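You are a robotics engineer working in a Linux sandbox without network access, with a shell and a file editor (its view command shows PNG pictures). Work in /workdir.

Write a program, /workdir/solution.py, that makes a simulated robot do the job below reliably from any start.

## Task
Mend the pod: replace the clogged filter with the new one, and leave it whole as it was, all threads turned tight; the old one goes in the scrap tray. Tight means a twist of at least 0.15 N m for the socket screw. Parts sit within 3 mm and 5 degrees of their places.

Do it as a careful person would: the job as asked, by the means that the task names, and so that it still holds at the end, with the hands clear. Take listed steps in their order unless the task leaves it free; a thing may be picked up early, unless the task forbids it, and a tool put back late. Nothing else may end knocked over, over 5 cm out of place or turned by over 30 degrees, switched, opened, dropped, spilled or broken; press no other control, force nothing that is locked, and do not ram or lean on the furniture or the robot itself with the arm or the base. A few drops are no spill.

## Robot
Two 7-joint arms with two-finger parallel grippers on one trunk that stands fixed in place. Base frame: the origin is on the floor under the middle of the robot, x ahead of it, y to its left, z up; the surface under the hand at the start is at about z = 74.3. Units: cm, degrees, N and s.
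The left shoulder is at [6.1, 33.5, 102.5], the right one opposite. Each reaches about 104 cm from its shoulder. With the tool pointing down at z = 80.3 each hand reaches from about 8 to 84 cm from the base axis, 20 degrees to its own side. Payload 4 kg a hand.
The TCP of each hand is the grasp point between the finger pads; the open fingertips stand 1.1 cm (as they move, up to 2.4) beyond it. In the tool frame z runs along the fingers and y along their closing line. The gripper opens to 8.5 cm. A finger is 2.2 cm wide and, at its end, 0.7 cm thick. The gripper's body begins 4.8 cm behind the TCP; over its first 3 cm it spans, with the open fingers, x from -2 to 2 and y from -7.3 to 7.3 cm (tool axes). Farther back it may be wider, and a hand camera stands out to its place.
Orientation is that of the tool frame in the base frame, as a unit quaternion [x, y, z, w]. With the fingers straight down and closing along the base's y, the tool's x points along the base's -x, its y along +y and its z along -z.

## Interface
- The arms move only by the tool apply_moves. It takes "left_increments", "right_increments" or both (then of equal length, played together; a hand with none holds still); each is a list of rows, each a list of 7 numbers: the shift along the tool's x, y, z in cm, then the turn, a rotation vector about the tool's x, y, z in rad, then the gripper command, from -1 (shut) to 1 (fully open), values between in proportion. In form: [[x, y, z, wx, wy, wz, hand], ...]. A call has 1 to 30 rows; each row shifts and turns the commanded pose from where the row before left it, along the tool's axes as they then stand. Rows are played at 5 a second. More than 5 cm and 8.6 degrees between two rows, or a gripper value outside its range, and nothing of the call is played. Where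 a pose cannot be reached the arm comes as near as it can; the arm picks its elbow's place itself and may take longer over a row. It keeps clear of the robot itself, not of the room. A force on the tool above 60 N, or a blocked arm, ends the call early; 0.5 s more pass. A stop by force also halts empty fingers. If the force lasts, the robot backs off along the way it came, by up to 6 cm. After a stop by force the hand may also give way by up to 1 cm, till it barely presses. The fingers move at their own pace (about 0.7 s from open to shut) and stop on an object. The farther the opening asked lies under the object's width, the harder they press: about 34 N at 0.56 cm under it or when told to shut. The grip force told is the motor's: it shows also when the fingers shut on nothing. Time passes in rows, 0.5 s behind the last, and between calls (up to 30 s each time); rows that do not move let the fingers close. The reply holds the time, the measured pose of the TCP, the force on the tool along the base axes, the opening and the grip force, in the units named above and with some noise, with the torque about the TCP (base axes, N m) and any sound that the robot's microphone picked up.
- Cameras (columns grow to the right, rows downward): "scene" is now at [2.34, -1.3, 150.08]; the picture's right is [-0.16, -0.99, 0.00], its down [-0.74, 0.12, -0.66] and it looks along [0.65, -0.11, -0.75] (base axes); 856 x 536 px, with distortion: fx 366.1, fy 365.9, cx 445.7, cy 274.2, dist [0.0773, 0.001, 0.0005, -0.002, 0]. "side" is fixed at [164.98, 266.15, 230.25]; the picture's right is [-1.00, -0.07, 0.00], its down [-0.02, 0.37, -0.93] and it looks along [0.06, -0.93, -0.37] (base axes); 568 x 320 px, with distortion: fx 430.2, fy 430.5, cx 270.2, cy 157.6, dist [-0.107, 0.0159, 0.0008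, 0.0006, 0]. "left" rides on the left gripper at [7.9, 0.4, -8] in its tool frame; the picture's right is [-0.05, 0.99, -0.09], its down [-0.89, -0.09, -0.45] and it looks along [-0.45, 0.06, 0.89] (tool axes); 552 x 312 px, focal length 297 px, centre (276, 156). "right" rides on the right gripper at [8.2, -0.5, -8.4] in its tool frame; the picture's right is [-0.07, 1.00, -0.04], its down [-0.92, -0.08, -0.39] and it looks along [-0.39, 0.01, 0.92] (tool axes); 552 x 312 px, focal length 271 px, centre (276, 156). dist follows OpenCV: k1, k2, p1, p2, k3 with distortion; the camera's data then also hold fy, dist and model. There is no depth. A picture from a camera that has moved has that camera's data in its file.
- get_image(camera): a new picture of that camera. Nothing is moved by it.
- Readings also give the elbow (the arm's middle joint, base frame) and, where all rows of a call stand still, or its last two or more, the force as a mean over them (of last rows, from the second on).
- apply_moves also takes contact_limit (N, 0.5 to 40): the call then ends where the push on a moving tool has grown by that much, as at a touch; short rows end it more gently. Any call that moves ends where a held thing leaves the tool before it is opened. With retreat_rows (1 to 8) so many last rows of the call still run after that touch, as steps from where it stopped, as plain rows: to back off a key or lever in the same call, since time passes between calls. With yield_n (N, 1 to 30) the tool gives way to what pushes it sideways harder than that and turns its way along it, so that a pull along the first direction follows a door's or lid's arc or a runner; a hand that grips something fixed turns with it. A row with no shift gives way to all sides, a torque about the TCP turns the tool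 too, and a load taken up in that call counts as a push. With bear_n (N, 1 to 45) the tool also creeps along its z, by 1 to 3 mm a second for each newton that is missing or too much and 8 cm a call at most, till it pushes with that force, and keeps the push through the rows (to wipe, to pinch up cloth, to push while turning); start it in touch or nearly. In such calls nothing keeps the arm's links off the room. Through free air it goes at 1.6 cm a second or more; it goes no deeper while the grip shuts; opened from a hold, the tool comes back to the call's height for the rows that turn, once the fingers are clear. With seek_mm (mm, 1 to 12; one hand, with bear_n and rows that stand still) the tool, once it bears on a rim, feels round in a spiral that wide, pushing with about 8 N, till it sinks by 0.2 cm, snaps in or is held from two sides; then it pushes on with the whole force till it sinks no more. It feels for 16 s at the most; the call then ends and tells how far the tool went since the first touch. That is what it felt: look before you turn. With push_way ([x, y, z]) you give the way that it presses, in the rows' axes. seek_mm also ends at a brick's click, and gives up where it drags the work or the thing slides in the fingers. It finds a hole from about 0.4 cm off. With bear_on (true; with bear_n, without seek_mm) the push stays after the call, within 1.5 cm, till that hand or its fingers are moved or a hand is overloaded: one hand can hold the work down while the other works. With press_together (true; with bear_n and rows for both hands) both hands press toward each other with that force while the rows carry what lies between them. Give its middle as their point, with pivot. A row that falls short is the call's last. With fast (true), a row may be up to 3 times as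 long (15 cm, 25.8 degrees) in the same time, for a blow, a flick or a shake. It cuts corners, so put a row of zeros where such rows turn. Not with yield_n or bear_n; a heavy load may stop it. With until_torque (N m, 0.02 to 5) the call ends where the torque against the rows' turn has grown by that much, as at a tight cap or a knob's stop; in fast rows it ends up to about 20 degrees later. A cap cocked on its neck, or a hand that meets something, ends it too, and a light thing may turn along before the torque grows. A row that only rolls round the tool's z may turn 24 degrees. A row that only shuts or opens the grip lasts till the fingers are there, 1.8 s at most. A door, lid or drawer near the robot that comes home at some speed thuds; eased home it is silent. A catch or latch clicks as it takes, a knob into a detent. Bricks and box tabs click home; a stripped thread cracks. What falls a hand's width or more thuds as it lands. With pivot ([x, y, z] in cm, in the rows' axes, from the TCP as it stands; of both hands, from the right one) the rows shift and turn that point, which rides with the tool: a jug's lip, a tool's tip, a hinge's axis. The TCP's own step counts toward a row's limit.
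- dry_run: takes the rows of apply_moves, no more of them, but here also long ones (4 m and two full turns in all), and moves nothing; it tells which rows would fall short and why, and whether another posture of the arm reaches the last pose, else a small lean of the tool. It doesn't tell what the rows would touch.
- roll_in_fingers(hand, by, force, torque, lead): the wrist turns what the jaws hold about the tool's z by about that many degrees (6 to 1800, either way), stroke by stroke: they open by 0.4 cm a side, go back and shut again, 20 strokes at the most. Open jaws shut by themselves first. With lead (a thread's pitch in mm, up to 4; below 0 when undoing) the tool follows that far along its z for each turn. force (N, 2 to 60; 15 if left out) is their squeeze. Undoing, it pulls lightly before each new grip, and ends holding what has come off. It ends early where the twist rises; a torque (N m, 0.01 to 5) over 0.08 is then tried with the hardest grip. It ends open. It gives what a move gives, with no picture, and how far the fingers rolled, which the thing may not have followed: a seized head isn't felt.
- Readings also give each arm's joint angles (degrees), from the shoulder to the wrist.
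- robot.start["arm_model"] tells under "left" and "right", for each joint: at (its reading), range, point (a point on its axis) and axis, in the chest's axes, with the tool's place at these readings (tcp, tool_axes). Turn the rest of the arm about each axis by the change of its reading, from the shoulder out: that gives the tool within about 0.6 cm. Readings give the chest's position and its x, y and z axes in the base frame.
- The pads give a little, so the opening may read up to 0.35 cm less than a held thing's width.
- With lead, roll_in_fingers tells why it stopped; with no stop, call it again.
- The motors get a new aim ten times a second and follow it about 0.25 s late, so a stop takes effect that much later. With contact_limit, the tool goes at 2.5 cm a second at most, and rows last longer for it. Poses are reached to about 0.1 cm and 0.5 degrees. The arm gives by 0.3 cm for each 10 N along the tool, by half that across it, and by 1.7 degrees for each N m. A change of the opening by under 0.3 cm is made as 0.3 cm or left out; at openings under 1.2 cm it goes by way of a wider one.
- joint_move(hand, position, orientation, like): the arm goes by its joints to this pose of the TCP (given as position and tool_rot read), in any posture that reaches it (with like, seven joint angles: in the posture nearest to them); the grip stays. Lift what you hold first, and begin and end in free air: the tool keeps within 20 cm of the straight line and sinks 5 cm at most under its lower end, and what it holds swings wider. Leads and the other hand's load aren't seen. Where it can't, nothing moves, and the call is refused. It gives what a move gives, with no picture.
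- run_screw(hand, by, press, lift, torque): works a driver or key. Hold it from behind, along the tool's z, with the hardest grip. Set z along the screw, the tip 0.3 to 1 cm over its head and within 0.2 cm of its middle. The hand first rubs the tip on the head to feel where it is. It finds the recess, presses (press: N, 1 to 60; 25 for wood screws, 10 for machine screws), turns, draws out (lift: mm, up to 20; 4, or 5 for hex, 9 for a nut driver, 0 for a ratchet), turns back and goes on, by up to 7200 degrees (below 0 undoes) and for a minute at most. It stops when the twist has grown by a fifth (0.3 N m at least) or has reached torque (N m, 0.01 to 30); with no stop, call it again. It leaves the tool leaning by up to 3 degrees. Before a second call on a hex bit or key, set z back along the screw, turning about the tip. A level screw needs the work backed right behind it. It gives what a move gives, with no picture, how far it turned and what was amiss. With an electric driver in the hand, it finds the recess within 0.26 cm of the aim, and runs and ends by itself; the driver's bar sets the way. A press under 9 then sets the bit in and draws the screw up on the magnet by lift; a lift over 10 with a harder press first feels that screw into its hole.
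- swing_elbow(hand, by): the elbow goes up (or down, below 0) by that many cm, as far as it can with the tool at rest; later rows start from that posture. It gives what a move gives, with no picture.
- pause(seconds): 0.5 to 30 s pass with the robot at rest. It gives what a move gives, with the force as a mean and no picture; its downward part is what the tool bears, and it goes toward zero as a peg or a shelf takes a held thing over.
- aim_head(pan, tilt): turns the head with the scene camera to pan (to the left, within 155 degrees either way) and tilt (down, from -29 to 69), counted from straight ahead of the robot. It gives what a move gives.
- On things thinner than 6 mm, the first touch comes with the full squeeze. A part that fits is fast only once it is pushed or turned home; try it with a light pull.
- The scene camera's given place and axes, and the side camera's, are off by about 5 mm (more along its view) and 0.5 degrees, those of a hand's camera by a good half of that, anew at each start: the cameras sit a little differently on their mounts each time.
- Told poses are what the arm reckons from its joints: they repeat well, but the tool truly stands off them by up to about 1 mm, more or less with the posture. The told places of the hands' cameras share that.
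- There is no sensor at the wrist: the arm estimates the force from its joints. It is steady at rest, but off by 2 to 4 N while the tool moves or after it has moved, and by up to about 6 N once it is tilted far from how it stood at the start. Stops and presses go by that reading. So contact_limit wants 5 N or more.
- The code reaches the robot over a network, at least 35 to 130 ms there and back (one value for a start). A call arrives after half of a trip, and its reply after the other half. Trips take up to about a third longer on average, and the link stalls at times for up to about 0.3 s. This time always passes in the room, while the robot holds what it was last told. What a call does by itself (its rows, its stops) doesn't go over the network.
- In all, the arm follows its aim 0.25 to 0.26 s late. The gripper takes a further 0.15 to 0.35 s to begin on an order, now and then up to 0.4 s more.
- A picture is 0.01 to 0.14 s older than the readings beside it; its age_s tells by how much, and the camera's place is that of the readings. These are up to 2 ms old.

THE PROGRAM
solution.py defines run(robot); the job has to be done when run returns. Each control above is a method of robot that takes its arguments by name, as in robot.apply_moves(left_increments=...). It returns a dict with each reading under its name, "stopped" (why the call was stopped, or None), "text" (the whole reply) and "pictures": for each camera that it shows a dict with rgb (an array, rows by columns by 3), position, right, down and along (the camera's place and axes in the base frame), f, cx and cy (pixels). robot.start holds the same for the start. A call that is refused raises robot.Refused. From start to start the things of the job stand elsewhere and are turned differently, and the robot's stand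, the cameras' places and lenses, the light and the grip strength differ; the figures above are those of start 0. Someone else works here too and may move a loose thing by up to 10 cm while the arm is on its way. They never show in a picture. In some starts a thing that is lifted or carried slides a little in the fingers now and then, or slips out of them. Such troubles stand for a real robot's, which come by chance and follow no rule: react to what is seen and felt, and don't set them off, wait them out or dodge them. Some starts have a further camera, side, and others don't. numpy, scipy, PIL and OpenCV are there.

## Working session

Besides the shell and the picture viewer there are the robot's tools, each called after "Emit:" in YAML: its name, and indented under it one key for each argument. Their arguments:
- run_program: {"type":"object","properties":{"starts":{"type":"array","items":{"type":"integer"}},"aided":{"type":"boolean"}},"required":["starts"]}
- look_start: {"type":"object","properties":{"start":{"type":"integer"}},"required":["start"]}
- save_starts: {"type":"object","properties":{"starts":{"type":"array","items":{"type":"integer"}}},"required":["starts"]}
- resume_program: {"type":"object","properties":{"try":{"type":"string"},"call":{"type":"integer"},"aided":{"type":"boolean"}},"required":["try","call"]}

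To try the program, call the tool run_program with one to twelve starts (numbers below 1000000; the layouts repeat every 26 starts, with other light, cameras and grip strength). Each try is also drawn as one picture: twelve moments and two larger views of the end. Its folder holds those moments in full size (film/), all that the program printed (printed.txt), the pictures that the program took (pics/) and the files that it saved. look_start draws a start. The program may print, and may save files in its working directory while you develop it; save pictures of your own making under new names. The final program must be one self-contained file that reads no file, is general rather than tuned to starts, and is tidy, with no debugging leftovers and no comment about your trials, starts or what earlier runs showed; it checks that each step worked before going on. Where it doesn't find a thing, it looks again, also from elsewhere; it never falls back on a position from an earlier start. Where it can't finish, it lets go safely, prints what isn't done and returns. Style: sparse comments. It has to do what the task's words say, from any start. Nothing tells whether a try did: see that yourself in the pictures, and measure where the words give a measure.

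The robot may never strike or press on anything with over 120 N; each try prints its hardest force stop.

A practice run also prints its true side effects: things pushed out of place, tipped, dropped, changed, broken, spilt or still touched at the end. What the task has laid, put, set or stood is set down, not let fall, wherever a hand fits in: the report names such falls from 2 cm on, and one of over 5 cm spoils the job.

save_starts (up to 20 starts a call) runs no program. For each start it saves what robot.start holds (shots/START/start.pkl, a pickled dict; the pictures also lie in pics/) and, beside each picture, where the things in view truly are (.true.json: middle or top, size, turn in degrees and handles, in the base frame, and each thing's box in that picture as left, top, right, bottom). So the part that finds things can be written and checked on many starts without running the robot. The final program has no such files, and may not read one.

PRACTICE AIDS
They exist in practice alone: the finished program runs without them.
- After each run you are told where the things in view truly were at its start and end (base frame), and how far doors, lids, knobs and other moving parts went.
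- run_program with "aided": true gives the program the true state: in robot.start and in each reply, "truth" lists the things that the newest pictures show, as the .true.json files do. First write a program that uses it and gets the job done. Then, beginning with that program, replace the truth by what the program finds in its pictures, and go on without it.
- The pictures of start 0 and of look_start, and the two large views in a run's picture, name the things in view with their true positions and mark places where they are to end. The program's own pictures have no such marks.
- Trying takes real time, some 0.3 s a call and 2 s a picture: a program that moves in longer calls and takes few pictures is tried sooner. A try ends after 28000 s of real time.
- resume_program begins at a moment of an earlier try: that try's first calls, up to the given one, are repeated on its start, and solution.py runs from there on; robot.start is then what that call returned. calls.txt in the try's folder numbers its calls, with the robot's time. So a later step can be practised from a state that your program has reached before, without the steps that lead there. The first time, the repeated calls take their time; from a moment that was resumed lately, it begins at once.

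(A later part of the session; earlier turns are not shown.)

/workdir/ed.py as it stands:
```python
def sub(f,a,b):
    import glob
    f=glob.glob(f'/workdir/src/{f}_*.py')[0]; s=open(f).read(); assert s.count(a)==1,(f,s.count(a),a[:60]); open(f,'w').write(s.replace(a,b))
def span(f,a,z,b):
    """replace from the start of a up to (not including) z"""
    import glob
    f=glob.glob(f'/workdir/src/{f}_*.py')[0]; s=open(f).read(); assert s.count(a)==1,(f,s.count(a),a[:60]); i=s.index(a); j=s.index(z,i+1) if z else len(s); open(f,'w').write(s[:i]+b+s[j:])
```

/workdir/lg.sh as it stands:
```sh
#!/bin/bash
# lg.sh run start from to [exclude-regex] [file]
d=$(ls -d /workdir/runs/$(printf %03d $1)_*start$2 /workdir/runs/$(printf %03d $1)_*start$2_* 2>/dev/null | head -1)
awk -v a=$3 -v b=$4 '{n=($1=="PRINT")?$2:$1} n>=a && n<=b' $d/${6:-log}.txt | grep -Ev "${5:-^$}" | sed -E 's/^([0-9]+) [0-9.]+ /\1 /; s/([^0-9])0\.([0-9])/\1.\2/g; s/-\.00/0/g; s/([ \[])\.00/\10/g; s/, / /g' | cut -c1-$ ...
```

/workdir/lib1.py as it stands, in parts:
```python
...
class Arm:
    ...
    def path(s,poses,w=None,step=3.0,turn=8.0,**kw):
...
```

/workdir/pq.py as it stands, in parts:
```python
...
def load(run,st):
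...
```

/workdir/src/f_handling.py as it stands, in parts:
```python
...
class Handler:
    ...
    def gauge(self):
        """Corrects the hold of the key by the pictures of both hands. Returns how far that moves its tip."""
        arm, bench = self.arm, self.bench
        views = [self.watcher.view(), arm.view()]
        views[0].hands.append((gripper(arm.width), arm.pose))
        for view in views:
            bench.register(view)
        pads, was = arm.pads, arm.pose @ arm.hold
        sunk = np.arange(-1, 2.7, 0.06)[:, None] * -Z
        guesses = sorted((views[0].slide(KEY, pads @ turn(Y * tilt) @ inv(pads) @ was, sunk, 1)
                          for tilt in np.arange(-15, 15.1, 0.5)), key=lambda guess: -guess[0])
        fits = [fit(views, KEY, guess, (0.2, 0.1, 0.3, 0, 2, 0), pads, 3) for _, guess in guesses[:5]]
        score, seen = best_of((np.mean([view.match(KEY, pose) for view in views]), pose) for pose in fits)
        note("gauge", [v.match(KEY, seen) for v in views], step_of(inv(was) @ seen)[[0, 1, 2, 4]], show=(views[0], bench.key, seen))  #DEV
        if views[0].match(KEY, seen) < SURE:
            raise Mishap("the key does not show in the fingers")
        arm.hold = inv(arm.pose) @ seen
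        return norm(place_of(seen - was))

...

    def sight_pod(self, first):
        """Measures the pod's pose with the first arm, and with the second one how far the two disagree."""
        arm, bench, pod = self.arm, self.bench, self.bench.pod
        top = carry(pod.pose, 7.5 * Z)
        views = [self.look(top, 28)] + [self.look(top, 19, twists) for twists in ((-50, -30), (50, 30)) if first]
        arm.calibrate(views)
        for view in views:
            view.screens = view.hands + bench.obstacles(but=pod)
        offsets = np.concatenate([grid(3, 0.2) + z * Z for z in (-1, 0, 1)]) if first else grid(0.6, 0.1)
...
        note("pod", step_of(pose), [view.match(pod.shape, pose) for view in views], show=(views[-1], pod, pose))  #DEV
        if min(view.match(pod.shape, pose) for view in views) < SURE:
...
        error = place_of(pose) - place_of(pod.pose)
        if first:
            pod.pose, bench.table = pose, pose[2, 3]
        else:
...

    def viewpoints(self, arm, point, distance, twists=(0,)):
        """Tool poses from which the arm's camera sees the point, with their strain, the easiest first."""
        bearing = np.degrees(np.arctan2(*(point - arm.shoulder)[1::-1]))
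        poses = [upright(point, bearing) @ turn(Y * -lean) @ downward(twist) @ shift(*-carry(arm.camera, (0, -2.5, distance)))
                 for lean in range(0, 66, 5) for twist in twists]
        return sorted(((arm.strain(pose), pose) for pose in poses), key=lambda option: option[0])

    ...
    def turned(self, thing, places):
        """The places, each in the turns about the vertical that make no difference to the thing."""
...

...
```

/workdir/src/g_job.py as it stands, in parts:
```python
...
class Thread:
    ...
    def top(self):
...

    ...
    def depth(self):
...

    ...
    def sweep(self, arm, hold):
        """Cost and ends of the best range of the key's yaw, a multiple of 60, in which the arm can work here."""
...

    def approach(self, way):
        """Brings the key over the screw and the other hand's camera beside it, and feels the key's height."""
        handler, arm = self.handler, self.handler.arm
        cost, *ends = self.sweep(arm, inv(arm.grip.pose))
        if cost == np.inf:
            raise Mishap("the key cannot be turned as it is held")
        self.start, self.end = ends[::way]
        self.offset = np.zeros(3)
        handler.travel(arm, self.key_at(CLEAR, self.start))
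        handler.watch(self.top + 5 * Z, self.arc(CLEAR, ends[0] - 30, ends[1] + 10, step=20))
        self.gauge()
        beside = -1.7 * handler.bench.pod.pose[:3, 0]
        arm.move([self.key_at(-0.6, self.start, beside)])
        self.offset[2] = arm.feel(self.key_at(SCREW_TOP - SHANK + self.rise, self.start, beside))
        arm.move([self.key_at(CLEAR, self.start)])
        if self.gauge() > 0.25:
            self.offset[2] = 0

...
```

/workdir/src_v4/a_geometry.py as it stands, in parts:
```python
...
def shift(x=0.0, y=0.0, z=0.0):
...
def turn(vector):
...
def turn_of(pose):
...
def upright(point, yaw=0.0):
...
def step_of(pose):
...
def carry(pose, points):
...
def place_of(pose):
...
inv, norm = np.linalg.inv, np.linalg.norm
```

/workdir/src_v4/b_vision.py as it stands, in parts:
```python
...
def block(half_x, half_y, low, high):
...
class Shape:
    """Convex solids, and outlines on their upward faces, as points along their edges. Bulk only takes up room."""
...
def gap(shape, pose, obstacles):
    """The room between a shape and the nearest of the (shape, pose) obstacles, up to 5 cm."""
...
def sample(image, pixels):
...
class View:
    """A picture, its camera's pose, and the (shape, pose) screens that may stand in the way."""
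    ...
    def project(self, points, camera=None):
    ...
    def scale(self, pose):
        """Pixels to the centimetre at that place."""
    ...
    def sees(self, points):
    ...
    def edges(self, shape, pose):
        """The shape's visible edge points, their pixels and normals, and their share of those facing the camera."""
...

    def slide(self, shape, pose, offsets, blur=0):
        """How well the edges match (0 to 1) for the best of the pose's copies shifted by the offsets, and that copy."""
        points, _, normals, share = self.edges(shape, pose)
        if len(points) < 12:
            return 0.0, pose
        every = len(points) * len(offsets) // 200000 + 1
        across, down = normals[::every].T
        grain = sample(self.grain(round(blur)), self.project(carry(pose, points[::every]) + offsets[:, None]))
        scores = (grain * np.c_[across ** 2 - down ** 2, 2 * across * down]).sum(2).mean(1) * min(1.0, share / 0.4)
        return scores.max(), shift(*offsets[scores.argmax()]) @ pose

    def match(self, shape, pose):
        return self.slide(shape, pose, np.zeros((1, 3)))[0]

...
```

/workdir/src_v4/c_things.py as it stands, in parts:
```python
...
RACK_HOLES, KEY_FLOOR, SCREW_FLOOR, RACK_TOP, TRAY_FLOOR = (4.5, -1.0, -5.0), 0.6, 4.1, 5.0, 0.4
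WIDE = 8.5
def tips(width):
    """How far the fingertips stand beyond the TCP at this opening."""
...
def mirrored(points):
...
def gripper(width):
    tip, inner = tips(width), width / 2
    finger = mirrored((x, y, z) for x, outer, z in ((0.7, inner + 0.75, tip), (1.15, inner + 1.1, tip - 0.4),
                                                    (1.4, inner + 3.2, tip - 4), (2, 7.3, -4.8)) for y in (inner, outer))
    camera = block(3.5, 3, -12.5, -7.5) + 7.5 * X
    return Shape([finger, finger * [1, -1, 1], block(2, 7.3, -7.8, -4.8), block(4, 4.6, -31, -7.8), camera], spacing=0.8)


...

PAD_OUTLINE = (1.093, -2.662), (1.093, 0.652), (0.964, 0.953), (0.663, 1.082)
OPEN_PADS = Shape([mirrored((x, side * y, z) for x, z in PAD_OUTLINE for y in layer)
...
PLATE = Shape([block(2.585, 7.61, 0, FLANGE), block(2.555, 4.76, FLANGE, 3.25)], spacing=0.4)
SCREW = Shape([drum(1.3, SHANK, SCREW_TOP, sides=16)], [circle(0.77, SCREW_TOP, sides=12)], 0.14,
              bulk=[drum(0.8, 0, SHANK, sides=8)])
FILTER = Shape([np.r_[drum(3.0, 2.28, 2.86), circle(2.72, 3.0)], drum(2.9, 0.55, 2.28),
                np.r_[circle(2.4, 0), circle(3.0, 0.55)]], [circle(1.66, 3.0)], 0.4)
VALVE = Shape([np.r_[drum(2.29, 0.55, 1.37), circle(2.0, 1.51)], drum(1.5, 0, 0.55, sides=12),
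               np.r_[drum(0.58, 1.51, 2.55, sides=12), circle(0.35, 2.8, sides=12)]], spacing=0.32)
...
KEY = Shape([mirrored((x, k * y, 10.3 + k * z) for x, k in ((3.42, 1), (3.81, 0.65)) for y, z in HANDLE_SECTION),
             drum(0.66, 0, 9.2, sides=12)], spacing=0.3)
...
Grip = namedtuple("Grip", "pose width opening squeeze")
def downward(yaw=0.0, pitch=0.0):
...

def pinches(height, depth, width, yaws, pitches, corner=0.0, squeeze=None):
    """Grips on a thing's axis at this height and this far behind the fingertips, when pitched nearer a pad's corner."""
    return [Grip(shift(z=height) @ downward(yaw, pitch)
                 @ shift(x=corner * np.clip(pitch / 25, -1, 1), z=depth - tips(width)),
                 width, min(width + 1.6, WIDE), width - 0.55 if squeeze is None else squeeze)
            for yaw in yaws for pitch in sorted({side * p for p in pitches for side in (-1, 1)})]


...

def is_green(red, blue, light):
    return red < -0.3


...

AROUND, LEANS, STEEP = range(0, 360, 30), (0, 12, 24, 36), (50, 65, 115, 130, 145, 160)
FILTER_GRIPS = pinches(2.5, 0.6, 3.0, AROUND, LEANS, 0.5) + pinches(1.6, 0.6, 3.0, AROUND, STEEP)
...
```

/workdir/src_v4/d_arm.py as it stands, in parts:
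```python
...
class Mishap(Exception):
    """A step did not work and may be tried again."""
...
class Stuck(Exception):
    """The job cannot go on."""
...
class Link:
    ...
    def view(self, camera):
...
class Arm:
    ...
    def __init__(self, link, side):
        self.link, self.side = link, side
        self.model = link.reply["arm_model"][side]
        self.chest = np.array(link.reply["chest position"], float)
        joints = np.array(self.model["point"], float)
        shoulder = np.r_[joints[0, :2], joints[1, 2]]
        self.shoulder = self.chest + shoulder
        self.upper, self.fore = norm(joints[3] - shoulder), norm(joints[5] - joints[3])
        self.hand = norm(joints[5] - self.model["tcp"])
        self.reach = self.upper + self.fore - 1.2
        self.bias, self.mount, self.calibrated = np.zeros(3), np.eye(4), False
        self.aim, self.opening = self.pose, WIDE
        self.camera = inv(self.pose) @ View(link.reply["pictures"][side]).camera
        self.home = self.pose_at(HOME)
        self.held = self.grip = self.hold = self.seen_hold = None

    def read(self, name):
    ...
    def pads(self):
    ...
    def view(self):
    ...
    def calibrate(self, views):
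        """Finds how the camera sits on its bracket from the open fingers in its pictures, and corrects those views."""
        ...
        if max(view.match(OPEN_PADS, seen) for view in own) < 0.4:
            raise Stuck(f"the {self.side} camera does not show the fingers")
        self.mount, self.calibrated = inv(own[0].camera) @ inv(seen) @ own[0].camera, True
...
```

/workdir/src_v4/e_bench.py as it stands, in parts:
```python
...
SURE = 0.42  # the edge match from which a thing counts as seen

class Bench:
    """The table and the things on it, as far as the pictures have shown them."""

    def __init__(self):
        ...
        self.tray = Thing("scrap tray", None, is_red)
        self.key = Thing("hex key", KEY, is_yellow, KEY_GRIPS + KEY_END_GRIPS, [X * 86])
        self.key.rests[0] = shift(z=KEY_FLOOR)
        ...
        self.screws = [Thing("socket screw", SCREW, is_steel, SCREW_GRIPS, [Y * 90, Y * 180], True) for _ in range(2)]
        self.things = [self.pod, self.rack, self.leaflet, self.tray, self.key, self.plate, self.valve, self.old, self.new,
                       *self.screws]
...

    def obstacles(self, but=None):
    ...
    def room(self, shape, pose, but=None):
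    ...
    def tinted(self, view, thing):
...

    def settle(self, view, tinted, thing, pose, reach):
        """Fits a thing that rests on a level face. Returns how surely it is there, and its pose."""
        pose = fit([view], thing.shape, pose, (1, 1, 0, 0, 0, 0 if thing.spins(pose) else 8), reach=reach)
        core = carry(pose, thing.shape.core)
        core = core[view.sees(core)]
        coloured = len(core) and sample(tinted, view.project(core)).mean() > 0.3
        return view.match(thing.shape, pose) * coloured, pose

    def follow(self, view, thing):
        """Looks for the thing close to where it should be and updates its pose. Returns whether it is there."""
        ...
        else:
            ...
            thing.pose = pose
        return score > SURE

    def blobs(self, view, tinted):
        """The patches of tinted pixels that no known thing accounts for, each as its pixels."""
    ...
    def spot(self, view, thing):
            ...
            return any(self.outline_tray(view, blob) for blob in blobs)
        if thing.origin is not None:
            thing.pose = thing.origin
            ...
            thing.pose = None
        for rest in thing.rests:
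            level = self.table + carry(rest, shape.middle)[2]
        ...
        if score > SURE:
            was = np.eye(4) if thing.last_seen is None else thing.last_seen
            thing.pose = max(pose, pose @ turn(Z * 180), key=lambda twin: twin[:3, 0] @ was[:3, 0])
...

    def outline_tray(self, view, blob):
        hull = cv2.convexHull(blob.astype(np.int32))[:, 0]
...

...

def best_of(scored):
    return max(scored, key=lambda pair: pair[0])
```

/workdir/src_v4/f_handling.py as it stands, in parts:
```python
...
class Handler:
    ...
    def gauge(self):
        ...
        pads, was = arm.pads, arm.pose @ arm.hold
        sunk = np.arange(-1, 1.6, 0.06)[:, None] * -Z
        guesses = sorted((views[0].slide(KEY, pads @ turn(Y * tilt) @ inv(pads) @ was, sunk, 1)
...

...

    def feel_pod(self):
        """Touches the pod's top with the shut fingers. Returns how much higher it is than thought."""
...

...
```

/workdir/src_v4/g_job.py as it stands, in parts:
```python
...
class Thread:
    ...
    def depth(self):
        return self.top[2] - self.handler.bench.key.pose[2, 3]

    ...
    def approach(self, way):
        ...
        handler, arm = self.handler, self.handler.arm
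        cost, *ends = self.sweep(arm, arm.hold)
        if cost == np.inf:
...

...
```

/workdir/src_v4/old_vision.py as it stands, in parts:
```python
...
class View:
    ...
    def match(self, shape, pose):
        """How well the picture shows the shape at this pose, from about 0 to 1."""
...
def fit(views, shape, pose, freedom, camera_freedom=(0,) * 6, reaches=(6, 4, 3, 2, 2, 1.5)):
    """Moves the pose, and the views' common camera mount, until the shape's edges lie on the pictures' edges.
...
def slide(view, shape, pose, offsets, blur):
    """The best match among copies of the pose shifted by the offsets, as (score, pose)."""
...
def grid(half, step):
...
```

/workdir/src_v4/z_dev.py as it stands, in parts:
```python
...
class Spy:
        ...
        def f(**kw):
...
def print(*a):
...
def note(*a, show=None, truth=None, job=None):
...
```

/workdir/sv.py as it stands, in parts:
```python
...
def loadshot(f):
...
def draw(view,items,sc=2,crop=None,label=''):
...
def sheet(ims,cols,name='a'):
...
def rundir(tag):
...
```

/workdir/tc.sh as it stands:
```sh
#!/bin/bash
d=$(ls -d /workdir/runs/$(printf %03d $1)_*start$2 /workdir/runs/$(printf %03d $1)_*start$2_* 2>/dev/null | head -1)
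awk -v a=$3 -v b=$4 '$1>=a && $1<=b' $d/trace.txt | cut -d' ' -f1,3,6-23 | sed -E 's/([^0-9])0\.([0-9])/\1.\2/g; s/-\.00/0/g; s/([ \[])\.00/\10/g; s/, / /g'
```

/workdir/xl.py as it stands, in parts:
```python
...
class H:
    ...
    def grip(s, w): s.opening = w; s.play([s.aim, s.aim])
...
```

```bash
cd /workdir && for d in runs/033_*; do echo -n "${d##*start}: "; grep " pod " $d/log.txt | grep -v spot | sed -n 2p | cut -c1-90; done; ls shots; cat shots/2/pics/*scene*.true.json | head -c 1500
```

```text
0: 16 34.9 pod [70.03 -2.77 74.31 0.00 0.00 -10.15] [0.90 0.83 0.87] ERR [0.13 -0.07 0.06] ya
1: 17 34.6 pod [67.42 20.26 73.94 0.00 0.00 7.96] [0.81 0.85 0.78] ERR [0.12 -0.04 -0.11] yaw
10: 17 37.2 pod [70.54 -9.23 74.04 0.00 0.00 -8.30] [0.80 0.78 0.88] ERR [-0.06 -0.03 -0.01] y
11: 17 34.8 pod [69.97 16.62 74.25 0.00 0.00 5.80] [0.81 0.92 0.81] ERR [-0.03 0.02 -0.10] yaw
14: 17 34.8 pod [64.24 23.20 73.78 0.00 0.00 8.45] [0.72 0.93 0.79] ERR [0.04 0.00 -0.07] yaw 
2: 17 34.6 pod [67.98 16.38 74.59 0.00 0.00 14.67] [0.81 0.87 0.79] ERR [-0.02 -0.02 -0.06] y
3: 17 36.6 pod [66.42 15.10 74.17 0.00 0.00 7.60] [0.78 0.90 0.80] ERR [0.02 -0.10 -0.08] yaw
5: 17 33.9 pod [70.83 13.68 74.22 0.00 0.00 10.14] [0.80 0.80 0.77] ERR [-0.07 -0.02 -0.03] y
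6: 17 35.1 pod [68.07 23.85 72.92 0.00 0.00 3.31] [0.77 0.77 0.78] ERR [-0.03 -0.05 -0.23] ya
9: 17 36.2 pod [68.39 -3.30 73.77 0.00 0.00 -5.00] [0.92 0.80 0.87] ERR [-0.01 0.00 -0.08] ya
0
1
10
11
12
13
14
15
2
3
4
5
6
7
8
9
{"time_s": 0.0, "things": [{"name": "new filter", "centre": [79.1, -7.3, 76.2], "size": [3.0, 3.0, 3.0], "yaw": 169.0, "tilt": 0, "foot_top_z": [74.7, 77.7], "box": [458, 225, 470, 240]}, {"name": "suction plate", "centre": [68.0, 16.4, 82.5], "size": [15.2, 5.2, 3.3], "yaw": -75.0, "tilt": 0, "foot_top_z": [80.9, 84.2], "box": [340, 229, 404, 261]}, {"name": "socket screw", "centre": [66.4, 22.5, 81.4], "size": [1.3, 1.3, 2.1], "yaw": -75.0, "tilt": 0, "foot_top_z": [80.4, 82.5], "box": [343, 246, 349, 253]}, {"name": "socket screw", "centre": [69.6, 10.3, 81.4], "size": [1.3, 1.3, 2.1], "yaw": -75.0, "tilt": 0, "foot_top_z": [80.4, 82.5], "box": [394, 238, 399, 244]}, {"name": "scrap tray", "top": [68.5, -17.6, 75.1], "size": [11.8, 10.2], "yaw": -71.0}, {"name": "tee handle hex key", "centre": [59.8, 45.8, 81.0], "size": [2.2, 7.6, 11.4], "yaw": -75.0, "tilt": 0, "foot_top_z": [75.3, 86.7], "box": [225, 244, 244, 277]}, {"name": "scrap tray", "centre": [68.5, -17.6, 76.2], "size": [12.8, 11.2, 3.0], "yaw": -71.0, "tilt": 0, "foot_top_z": [74.7, 77.7], "box": [475, 238, 538, 286]}]}
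```

```bash
cd /workdir && cp -r src src_v4 && rm -f src/old_vision.py && python3 - <<'EOF'
from ed import *
sub('g', "return self.top[2] - self.handler.bench.key.pose[2, 3]", "return self.top[2] + self.offset[2] - self.handler.bench.key.pose[2, 3]")
span('f', "    def feel_pod(self):", "    def sight_pod", "")
span('f', "        offsets = np.concatenate([grid(3, 0.2) + z * Z for z in (-1, 0, 1)])", "    def viewpoints", '''        offsets = np.concatenate([grid(3, 0.2) + z * Z for z in (-1, 0, 1)]) if first else grid(0.6, 0.1)
        freedom = (1, 1, 1, 0, 0, 3) if first else (0.2, 0.2, 0.05, 0, 0, 0.3)
        pose = fit(views[:1], pod.shape, views[0].slide(pod.shape, pod.pose, offsets, 2)[1], freedom, reach=8)
        pose = fit(views, pod.shape, pose, freedom)
        note("pod", step_of(pose), [view.match(pod.shape, pose) for view in views], show=(views[-1], pod, pose))  #DEV
        if min(view.match(pod.shape, pose) for view in views) < SURE:
            raise Mishap("the pod does not show where it was seen")
        error = place_of(pose) - place_of(pod.pose)
        if first:
            pod.pose, bench.table = pose, pose[2, 3]
        else:
            arm.bias, arm.aim = arm.bias - error, shift(*-error) @ arm.aim

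''')
sub('f', "np.arange(-1, 1.6, 0.06)", "np.arange(-1, 2.7, 0.06)")
sub('g', "self.sweep(arm, arm.hold)", "self.sweep(arm, inv(arm.grip.pose))")
EOF
W=170 ./lg.sh 33 1 225 275; ./tc.sh 33 1 243 251
```

```text
225 follow socket screw .74 [-.04 -.01 0 0 0 0] ERR [.11 0 -.11] yaw 8.0/72.0 tilt .0/0 #38
228 follow socket screw .80 [0 -.02 0 0 0 0] ERR [.11 -.02 -.11] yaw 8.0/72.0 tilt .0/0 #39
231 taken 1.30 32.10 ERR [.10 -.02 -.11] yaw 7.7/72.0 tilt .1/0
234 gauge [.54 .29 .61 .62 .53 .51] [-.01 -.01 .02] ERR [.12 -.03 -.11] yaw 157.8/223.0 tilt .2/0 #40
240 put socket screw [.09 .06 0]
244 follow socket screw .74 [.04 -.02 0 0 0 0] ERR [.08 -.03 -.11] yaw 158.0/223.0 tilt .0/0 #41
244 STEP take out the second screw
244 plan socket screw left [12.00 -60.07] [12.00 -26.94] [63.97 40.97 78.04]
246 follow socket screw .87 [-.06 .10 0 0 0 0] ERR [.02 0 -.11] yaw 8.0/65.0 tilt .0/0 #42
248 reply creep [stopped in row 6 (left hand): the force on the tool changed by as much as was asked; the commanded pose now lies on the row's line as far along as th]
PRINT 250 Trying again: the left hand met resistance.
251 plan socket screw right [48.00 78.42] [48.00 21.43] [63.97 40.97 78.04]
254 follow socket screw .93 [.02 -.02 0 0 0 0] ERR [.04 -.02 -.11] yaw 8.0/65.0 tilt .0/0 #43
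257 follow socket screw .93 [.03 0 0 0 0 0] ERR [.07 -.01 -.11] yaw 8.0/65.0 tilt .0/0 #44
260 taken 1.30 30.20 ERR [.07 .09 -.11] yaw 8.0/67.0 tilt .0/0
263 gauge [.78 .81 .86 .85 .84 .81] [-.01 .03 .05] ERR [.10 .02 -.20] yaw -22.2/37.0 tilt .3/0 #45
269 put socket screw [.03 .05 -.09]
273 follow socket screw .93 [-.06 .02 0 0 0 0] ERR [.13 .02 -.11] yaw -22.0/37.0 tilt .0/0 #46
273 STEP take off the suction plate
273 plan suction plate left [0 -70.33] [0 -71.43] [54.00 24.00 73.94]
243 move [63.29 44.81 85.19] d [-.06 .03 0] [.06 -.23 .27] F [-1.7 -.4 .3] -.1 w 2.88 .0
245 move [68.34 13.83 87.37] d [.03 -.04 .01] [.04 0 -.21] F [.4 .3 1.8] -.02 w 2.88 .1
247 move [68.30 14.02 86.43] d [.06 .06 .07] [-.03 -.10 -.06] F [-.1 .9 1.5] .16 w 2.88 .0
248 creep [68.31 14.00 85.33] d [.07 .04 1.47] [-.03 -.10 -.06] F [-.8 1.1 1.6] -.01 w 2.88 .0
249 creep [68.28 13.99 85.33] d [-.01 0 .40] [-.07 -.09 -.01] F [.2 1.0 5.5] -.05 w 2.88 .1
250 creep [68.30 13.99 85.65] d [-.02 -.02 .02] [0 0 0] F [-1.1 .4 .4] .03 w 2.88 .1
251 creep [68.22 14.00 87.62] d [-.10 -.01 -.01] [0 0 0] F [-1.8 .8 -.5] -.04 w 2.88 .1
```

```bash
cd /workdir && cat > t7.py <<'EOF'
import sys; sys.path.insert(0,'src')
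from sv import *
from c_things import *
ims=[]
for tag,n in (('33:1',39),('33:1',2)):
    D=loadshot(f'{rundir(tag)}/s{n:03}.pkl'); v=D['view']; hand=v.hands[0]; v.screens=[]
    v.rgb=(255*(v.rgb/255)**0.5).astype(np.uint8)
    ims.append(draw(v,[(Shape(hand[0].solids,spacing=0.1),hand[1])],2))
sheet(ims,1)
EOF
python3 t7.py
```

```text
(no output)
```

View /workdir/pics/a.png

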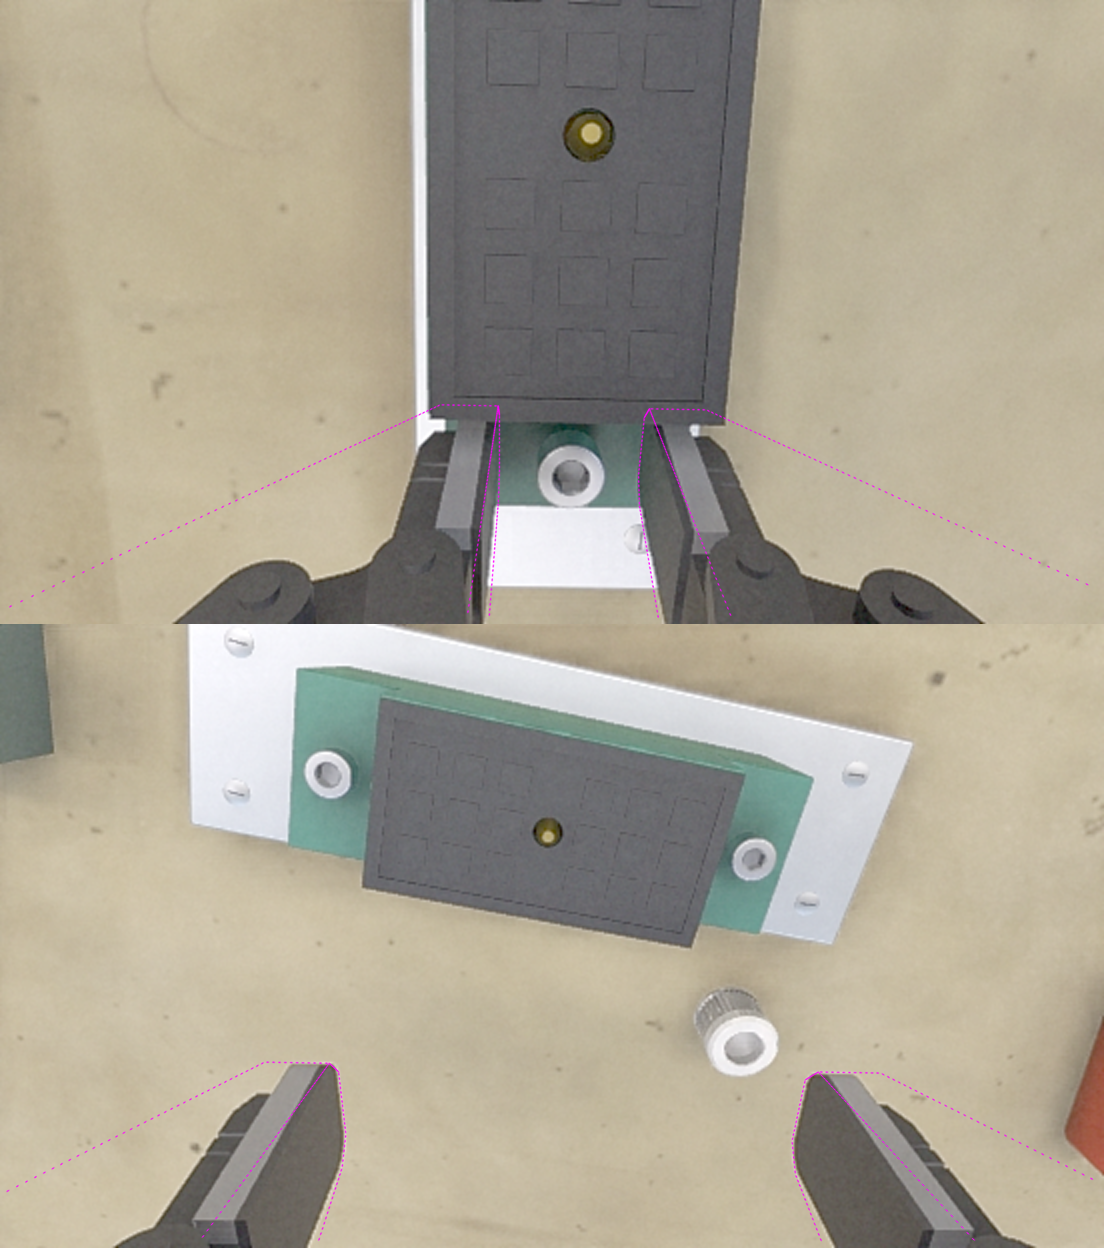

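```bash
cd /workdir && python3 - <<'EOF'
from ed import *
# ---- vision: scores for many offsets
span('b', "    def slide(self, shape", "    def match(self", '''    def scores(self, shape, pose, offsets, blur=0, most=200000):
        """How well the edges match (0 to 1) for the pose shifted by each of the offsets."""
        points, _, normals, share = self.edges(shape, pose)
        if len(points) < 12:
            return np.zeros(len(offsets))
        every = min(len(points) * len(offsets) // most, len(points) // 60) + 1
        across, down = normals[::every].T
        grain = sample(self.grain(round(blur)), self.project(carry(pose, points[::every]) + offsets[:, None]))
        return (grain * np.c_[across ** 2 - down ** 2, 2 * across * down]).sum(2).mean(1) * min(1.0, share / 0.4)

    def slide(self, shape, pose, offsets, blur=0):
        """The best score among the pose's shifted copies, and that copy."""
        scores = self.scores(shape, pose, offsets, blur)
        return scores.max(), shift(*offsets[scores.argmax()] * scores.any()) @ pose

''')
sub('b', "return self.slide(shape, pose, np.zeros((1, 3)))[0]", "return self.scores(shape, pose, np.zeros((1, 3)))[0]")

# ---- gripper, grips, things
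span('c', "    finger = mirrored(", "PAD_OUTLINE =", '''    pad = mirrored((1.12, y, tip - back) for back, thickness in ((0, 0.8), (1, 1.3), (3.7, 1.8))
                   for y in (inner, inner + thickness))
    links = mirrored((2, y, z) for z, thickness in ((tip - 3.7, 1.8), (tip - 4.5, 3.2), (-4.8, 5.2 - inner / 2))
                     for y in (inner, inner + thickness))
    body = [block(2, 7.3, -7.8, -4.8), block(4, 4.6, -31, -7.8), block(3.5, 3, -12.5, -7.5) + 7.5 * X]
    return Shape([part * [1, side, 1] for part in (pad, links) for side in (-1, 1)] + body, spacing=0.8)


@cache
def fingers(width):
    return Shape(gripper(width).solids[:4], spacing=5)


''')
span('c', "def pinches(", "def is_green", '''def pinches(frame, depth, width, yaws, pitches, corners=(0.0,), squeeze=None):
    """Grips on the frame's origin, this far behind the fingertips and, when pitched, nearer a corner of the pads."""
    slants = {(side * pitch, side * corner * min(pitch / 25, 1)) for pitch, corner, side in product(pitches, corners, (-1, 1))}
    return [Grip(frame @ downward(yaw, pitch) @ shift(x=corner, z=depth - tips(width)),
                 width, min(width + 1.6, WIDE), width - 0.55 if squeeze is None else squeeze)
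            for yaw in yaws for pitch, corner in sorted(slants)]


def tipped(tilt, spin=0.0):
    """The attitude of a thing whose top leans toward the robot."""
    return turn(Y * -tilt) @ turn(Z * spin)


class Thing:
    """A part with its colour test, the ways to hold it and to lay it down, and where it is (None while not known)."""

    def __init__(self, name, shape, tint, grips=(), lying=(), is_round=False):
        self.name, self.shape, self.tint, self.grips, self.is_round = name, shape, tint, grips, is_round
        self.rests = [np.eye(4)] + [shift(z=-carry(pose, shape.corners)[:, 2].min()) @ pose for pose in lying]
        self.pose = self.last_seen = self.berth = None
        self.seats = []

    def spins(self, pose):
        return self.is_round and abs(pose[2, 2]) > 0.9

    def lose(self):
        if self.pose is not None:
            self.last_seen, self.pose = self.pose, None

    def found_at(self, pose):
        """Of the poses that look alike, takes the one with y level if the thing is round, or else the least turned."""
        was = np.eye(4) if self.last_seen is None else self.last_seen
        if self.is_round:
            self.pose = pose @ turn(Z * np.degrees(np.arctan2(pose[2, 1], pose[2, 0] + 1e-9)))
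        else:
            self.pose = min(pose, pose @ turn(Z * 180), key=lambda twin: norm(turn_of(inv(was) @ twin)))


''')
span('c', "AROUND, LEANS, STEEP", None, '''AROUND, ACROSS, LEANS = range(0, 360, 30), (90, -90), (0, 12, 24, 36)
FILTER_GRIPS = (pinches(shift(z=2.5), 0.6, 3.0, AROUND, LEANS, [0.5])
                + pinches(shift(z=1.6), 0.6, 3.0, AROUND, range(45, 181, 15))
                + pinches(shift(z=1.5) @ turn(Y * 90), 0.4, 3.0, ACROSS, LEANS))
VALVE_GRIPS = (pinches(shift(z=1.35), 0.6, 2.3, AROUND, LEANS, [0.5])
               + pinches(shift(z=1.1), 0.5, 2.3, AROUND, range(48, 170, 14), [-0.5, 0, 0.5]))
SCREW_GRIPS = (pinches(shift(z=1.7), 0.45, 1.3, AROUND, LEANS + (48,), [0, 0.3, 0.6])
               + pinches(shift(z=1.7), 0.4, 1.3, (0, 180), range(30, 130, 12), [-0.7, 0, 0.7])
               + pinches(shift(z=0.5), 0.5, 0.8, AROUND, (144, 156, 168, 180))
               + pinches(shift(z=1.05) @ turn(Y * 78), 0.3, 2.15, ACROSS, LEANS, [0.8]))
PLATE_GRIPS = pinches(shift(z=2.0), 1.3, 5.2, ACROSS, LEANS) + pinches(shift(z=0.2), 1.3, 5.2, ACROSS, (156, 180))
DRIVING_GRIPS = pinches(shift(z=10.3), 2.1, 2.2, (0, 180), LEANS + (44,), squeeze=0.0)
KEY_GRIPS = DRIVING_GRIPS + pinches(shift(z=10.3), 0.3, 7.6, ACROSS, range(11, 140, 15), squeeze=0.0)
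for way in (-1, 1):
    PLATE_GRIPS += pinches(shift(2.4 * way, 0, 1.63) @ turn(Y * 90 * way), 1.3, 3.25, ACROSS, LEANS)
    for end in (-2.2, 2.2):
        KEY_GRIPS += pinches(shift(end, 0, 10.3) @ turn(X * 90 * way), 0.5, 2.2, (0, 180), LEANS, [0.3], squeeze=0.0)
''')

# ---- bench
span('e', '        self.key = Thing("hex key"', "        self.things =", '''        self.key = Thing("hex key", KEY, is_yellow, KEY_GRIPS, [tipped(86, spin) for spin in ACROSS])
        self.key.rests[0] = shift(z=KEY_FLOOR)
        self.plate = Thing("suction plate", PLATE, is_green, PLATE_GRIPS,
                           [tipped(tilt, spin) for tilt in (42, 90, 112, 180) for spin in (0, 180)])
        self.valve = Thing("touch valve", VALVE, is_yellow, VALVE_GRIPS, [tipped(54), tipped(90), tipped(124)], True)
        self.old, self.new = (Thing(name, FILTER, tint, FILTER_GRIPS, [tipped(90), tipped(180)], True)
                              for name, tint in (("clogged filter", is_brown), ("new filter", is_white)))
        self.screws = [Thing("socket screw", SCREW, is_steel, SCREW_GRIPS, [tipped(78), tipped(125), tipped(180)], True)
                       for _ in range(2)]
''')
span('e', "        if thing.origin is not None:", "        for rest in thing.rests:", "")
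span('e', "            was = np.eye(4) if thing.last_seen", "        return score > SURE\n\n    def outline", "            thing.found_at(pose)\n")
span('e', "    def settle(self", "    def follow(self", '''    def settle(self, view, tinted, thing, pose, reach):
        """Fits a thing that rests on a level face. Returns how surely it is there, and its pose."""
        pose = fit([view], thing.shape, pose, (1, 1, 0, 0, 0, 0 if thing.spins(pose) else 8), reach=reach)
        return likeness(view, tinted, thing.shape, pose), pose

''')
sub('e', "    def outline_tray(self", '''    def relief(self, but):
        """The heights of all that a thing could lie on, as a chart."""
        heights = np.full((800, 600), self.table, np.float32)
        solids = [carry(pose, solid) for shape, pose in self.obstacles(but) for solid in shape.solids]
        for corners in sorted(solids, key=lambda corners: corners[:, 2].max()):
            cv2.fillConvexPoly(heights, cv2.convexHull(chart(corners).round().astype(np.int32)), corners[:, 2].max())
        return cv2.erode(heights, np.ones((3, 3)))

    def locate(self, views, thing, point):
        """Finds the thing near a point in views from several sides, however it lies and on whatever."""
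        shape, relief = thing.shape, self.relief(but=thing)
        open_views = [copy(view) for view in views]
        masks = [self.tinted(view, thing) for view in views]
        pixels = shape.size * views[0].scale(shift(*point))
        step = max(0.14, shape.size / 35)

        def guesses(attitudes, spots, count):
            found = [let_down(open_views, relief, shape, attitude, spots, 0.5 + pixels / 70) for attitude in attitudes]
            return sorted(found, key=lambda guess: -guess[0])[:count]

        def judged(pose, freedom, odds):
            pose = fit(views, shape, pose, freedom, shift(*carry(pose, shape.middle)), 2 + pixels / 25)
            twins = [(shape, other.pose) for other in self.things if other.shape is shape and other.pose is not None]
            if self.room(shape, pose) > 0.4 and not odds or gap(shape, pose, twins) < -0.2:
                return 0.0, pose
            scores = sorted(likeness(view, mask, shape, pose) for view, mask in zip(views, masks))
            return np.average(scores[-3:], weights=(0.4, 1, 1)) + odds, pose

        spots = grid(12, step) + point
        spots[:, 2] = sample(relief, chart(spots.reshape(-1, int(len(spots) ** 0.5), 3))).ravel() + 1
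        spread = np.ones((int(pixels / 3), int(pixels / 3)))
        shown = sum(cv2.dilate(cv2.medianBlur(mask, 3), spread)[tuple(view.project(spots).clip(0, view.size - 1).astype(int).T[::-1])]
                    for view, mask in zip(views, masks))
        spots = spots[shown > 1]
        tiles = np.unique((spots - point)[:, :2] // (2.5 + shape.size / 2), axis=0, return_inverse=True)[1].ravel()
        level = [turn(Z * yaw) @ turn(turn_of(rest)) for rest in thing.rests
                 for yaw in ([0] if thing.spins(rest) else range(0, 360, 12))]
        rough = sorted((guess for tile in set(tiles) for guess in guesses(level, spots[tiles == tile], 3)),
                       key=lambda guess: -guess[0])[:15]
        starts = thing.seats + [pose for _, pose in rough]
        found = [judged(pose, (1, 1, 0, 0, 0, 0 if thing.spins(pose) else 8), 0.05) for pose in starts]
        free = 1, 1, 1, 8, 8, 8
        found += [judged(pose, free, 0) for pose in starts]
        places = []
        for score, pose in sorted(found, key=lambda option: -option[0]):
            middle = carry(pose, shape.middle)
            if best_of(found)[0] < 0.7 and len(places) < 3 and all(norm(middle - place) > shape.size / 2 for place in places):
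                places.append(middle)
                askew = guesses(attitudes(thing.is_round), grid(shape.size / 4, step) + middle, 12)
                found += [judged(pose, free, 0) for _, pose in askew]
        score, pose = best_of(found + [(0, None)])
        note("locate", thing.name, len(spots), len(places), sorted({round(f[0], 2) for f in found})[-4:], views=views, bench=self, point=point, show=(views[0], thing, pose))  #DEV
        if score > SURE + 0.1:
            thing.found_at(pose)
        return thing.pose is not None

    def outline_tray(self''')
sub('e', "def best_of(scored):\n    return max(scored, key=lambda pair: pair[0])\n", "")
sub('e', "class Bench:", '''def best_of(scored):
    return max(scored, key=lambda pair: pair[0])


def likeness(view, tinted, shape, pose):
    """The edge match of a shape, or 0 where the picture does not have its colour."""
    core = carry(pose, shape.core)
    core = core[view.sees(core)]
    return view.match(shape, pose) * bool(len(core) and sample(tinted, view.project(core)).mean() > 0.3)


def chart(points):
    return (points[..., :2] + (0, 80)) * 5


@cache
def attitudes(is_round):
    return [turn(Z * yaw) @ tipped(tilt, spin) for tilt in range(15, 180, 15)
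            for yaw in np.arange(0, 360, 15 / np.sin(np.radians(tilt))) for spin in range(0, 1 if is_round else 180, 15)]


def let_down(views, relief, shape, attitude, spots, blur):
    """The best match, and its pose, of the shape let down onto the relief with its middle over one of the spots."""
    pose = attitude @ shift(*-shape.middle)
    points = carry(pose, shape.corners[::len(shape.corners) // 40 + 1])
    points = np.r_[points, carry(pose, shape.points[::len(shape.points) // 40 + 1])]
    places = np.c_[spots[:, :2], (sample(relief, chart(spots[:, None] + points))[..., 0] - points[:, 2]).max(1)]
    centre = np.median(places, 0)
    scores = sum(view.scores(shape, shift(*centre) @ pose, places - centre, blur, 10000) for view in views)
    return scores.max(), shift(*places[scores.argmax()]) @ pose


class Bench:''')
s=open('src/e_bench.py').read().rstrip()+'\n'; open('src/e_bench.py','w').write(s)

# ---- arm
sub('d', "self.bias, self.mount, self.calibrated = np.zeros(3), np.eye(4), False", "self.bias, self.mount = np.zeros(3), np.eye(4)")
span('d', '            raise Stuck(f"the {self.side} camera', None, '''            raise Mishap(f"the {self.side} camera does not show the fingers")
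        correction = inv(own[0].camera) @ inv(seen) @ own[0].camera
        self.mount = self.mount @ correction
        for view in views:
            view.camera = view.camera @ correction
''')
EOF
W=200 ./lg.sh 33 2 270 296; ./tc.sh 33 2 286 293
```

```text
273 follow socket screw .76 [-.01 -.06 0 0 0 0] ERR [-.01 -.03 -.06] yaw 164.7/251.0 tilt .0/0 #45
273 STEP take out the second screw
PRINT 273 Trying again: no hand can take the socket screw where it is.
276 spot socket screw [] #46
279 spot socket screw [.43 .44 .45] ERR [-24.31 -63.64 -6.65] yaw 39.4/66.0 tilt 90.0/0 #47
281 spot socket screw [.51 .58 .59] ERR [-11.57 -64.56 -6.65] yaw -76.2/66.0 tilt 90.0/0 #48
PRINT 281 Trying again: no hand can take the socket screw where it is.
284 spot socket screw [] #49
287 spot socket screw [.37 .42] ERR [-26.56 -65.41 -6.65] yaw 39.9/66.0 tilt 90.0/0 #50
289 spot socket screw [.46 .48] ERR [-12.91 -66.46 -6.65] yaw -161.7/66.0 tilt 90.0/0 #51
PRINT 289 Trying again: no hand can take the socket screw where it is.
292 spot socket screw [.53] ERR [-31.04 -79.74 -6.65] yaw -65.3/66.0 tilt 90.0/0 #52
PRINT 292 Trying again: no hand can take the socket screw where it is.
294 reply move [stopped in row 11 (right hand): the arm was blocked (hand on something outside); the commanded pose is now the measured one]
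288 move [49.24 -58.14 97.48] d [-.01 .02 -.04] [-.11 .23 -.02] F [.7 .7 -1.3] .11 w 8.53 .0
290 creep [49.30 -58.18 99.54] d [.06 -.03 .04] [-.17 0 -.01] F [1.5 .4 -1.2] -.08 w 8.53 .0
291 move [64.90 -57.11 96.89] d [-.06 .07 .03] [.23 -.10 .03] F [.7 -.1 -1.1] .06 w 8.53 .0
293 creep [64.96 -57.16 98.82] d [.03 -.02 -.06] [.12 -.17 .01] F [.8 -.3 -.7] .01 w 8.53 .2
```

```bash
cd /workdir && python3 - <<'EOF'
import json,glob
for s in range(16):
    T={}
    for f in glob.glob(f'shots/{s}/pics/*.true.json'):
        for t in json.load(open(f))['things']:
            if 'centre' in t: T[t['name']]=t
    print(s,*[f"{n[-6:]} {T[n]['centre'][:2]} t{T[n]['tilt']}" for n in ('suction plate','tee handle hex key','new filter','scrap tray') if n in T])
EOF
python3 sv.py 33:2 47 48 51 52 c=2 crop=552x312
```

```text
0  plate [69.9, -2.7] t0 ex key [74.6, 27.4] t0 filter [67.8, -27.1] t0 p tray [58.6, -19.1] t0
1  plate [67.3, 20.3] t0 ex key [62.6, 50.4] t0 filter [59.8, 8.7] t0 p tray [65.8, -14.7] t0
2  plate [68.0, 16.4] t0 ex key [59.8, 45.8] t0 filter [79.1, -7.3] t0 p tray [68.5, -17.6] t0
3  plate [66.4, 15.2] t0 ex key [61.9, 45.3] t0 filter [69.1, -10.5] t0 p tray [56.5, -6.4] t0
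4  plate [67.8, 22.1] t0 ex key [63.4, 52.3] t0 filter [53.7, 17.2] t0
5  plate [70.9, 13.7] t0 ex key [65.0, 43.6] t0 filter [71.4, 29.8] t0 p tray [73.8, -19.4] t0
6  plate [68.1, 23.9] t0 ex key [65.9, 54.3] t0 filter [56.8, -0.8] t0
7  plate [66.9, 15.1] t0 ex key [61.1, 45.1] t0 filter [71.7, 27.9] t0 p tray [69.9, -20.4] t0
8  plate [66.6, 20.6] t0 ex key [65.1, 51.1] t0 filter [53.4, 16.5] t0
9  plate [68.4, -3.3] t0 ex key [70.4, 27.2] t0 filter [75.4, 12.7] t0 p tray [68.3, -26.5] t0
10  plate [70.6, -9.2] t0 ex key [74.6, 21.0] t0 filter [64.3, 1.4] t0 p tray [58.1, -42.1] t0
11  plate [70.0, 16.6] t0 ex key [66.5, 46.9] t0 filter [76.3, 19.4] t0 p tray [67.3, -16.3] t0
12  plate [67.3, 13.7] t0 ex key [62.9, 43.9] t0 filter [61.0, -4.9] t0 p tray [67.4, -20.4] t0
13  plate [71.2, 26.5] t0 ex key [63.4, 56.0] t0 filter [81.6, 17.0] t0 p tray [56.5, 10.4] t0
14  plate [64.2, 23.2] t0 ex key [59.2, 53.3] t0 filter [71.8, 25.8] t0
15  plate [66.2, 27.3] t0 ex key [62.1, 57.5] t0 filter [72.1, 47.3] t0 p tray [53.8, 11.8] t0
```

View /workdir/pics/a.png

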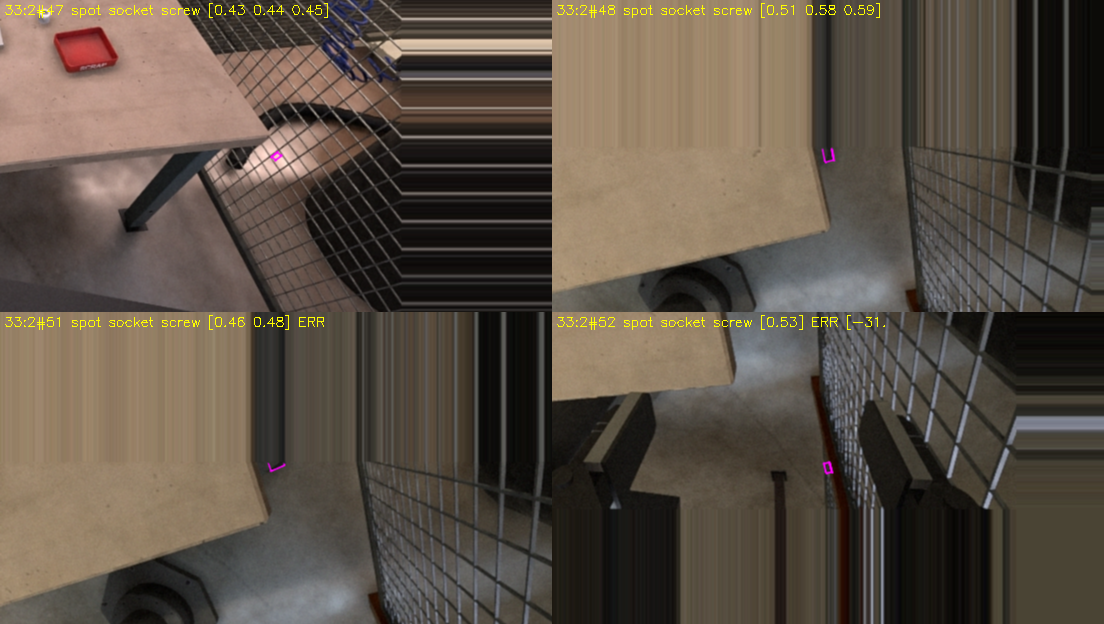

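```bash
cd /workdir && cat > t8.py <<'EOF'
import sys,pickle,json,glob; sys.path.insert(0,'src')
from e_bench import *
np.set_printoptions(precision=1,suppress=True)
ims=[]
for s in range(16):
    T={}
    for f in glob.glob(f'shots/{s}/pics/*.true.json'):
        for t in json.load(open(f))['things']:
            if 'centre' in t: T[t['name']]=t
    p=T['suction plate']; pod=upright(np.array(p['centre'])-7.85*Z,p['yaw']+90)
    print(s,*[carry(inv(pod),T[n]['centre'])[:2] for n in ('tee handle hex key','new filter','scrap tray') if n in T])
    if s in (0,2,6,10,13,15):
        v=View(pickle.load(open(f'shots/{s}/start.pkl','rb'))['pictures']['scene'])
        xs,ys=np.meshgrid(np.arange(50,-50,-.5),np.arange(90,-90,-.5),indexing='ij')
        im=sample(v.image,v.project(carry(pod,np.dstack([xs,ys,0*xs])))).astype(np.uint8)[...,::-1].copy()
        im[::20,::2]=(0,255,255); im[::2,::20]=(0,255,255); ims.append(im)
cv2.imwrite('pics/a.png',np.vstack([np.hstack(ims[:3]),np.hstack(ims[3:])]))
EOF
python3 t8.py
```

```text
0 [-0.6 30.5] [  2.2 -24.4] [ -8.3 -18.1]
1 [-0.5 30.5] [ -9.  -10.4] [ -6.4 -34.5]
2 [-0.3 30.5] [  4.6 -25.8] [ -8.3 -33. ]
3 [-0.3 30.4] [ -0.9 -25.8] [-12.8 -20. ]
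4 [-0.7 30.5] [-14.6  -3.1]
5 [-0.6 30.5] [ 3.3 15.8] [ -2.9 -33.1]
6 [-0.6 30.5] [-12.6 -24.1]
7 [-0.5 30.6] [ 6.9 11.8] [ -3.2 -35.5]
8 [-0.4 30.5] [-13.3  -3.6]
9 [-0.7 30.6] [ 5.6 16.5] [  1.9 -23.1]
10 [-0.2 30.5] [-7.7  9.6] [ -7.8 -34.3]
11 [-0.3 30.5] [6.6 2.1] [ -6.1 -32.4]
12 [-0.7 30.5] [ -8.5 -17.7] [ -4.1 -33.9]
13 [-0.4 30.5] [  7.8 -11.7] [-18.2 -12.1]
14 [-0.2 30.5] [7.9 1.4]
15 [-0.4 30.5] [ 8.3 19.1] [-14.2 -13.9]
```

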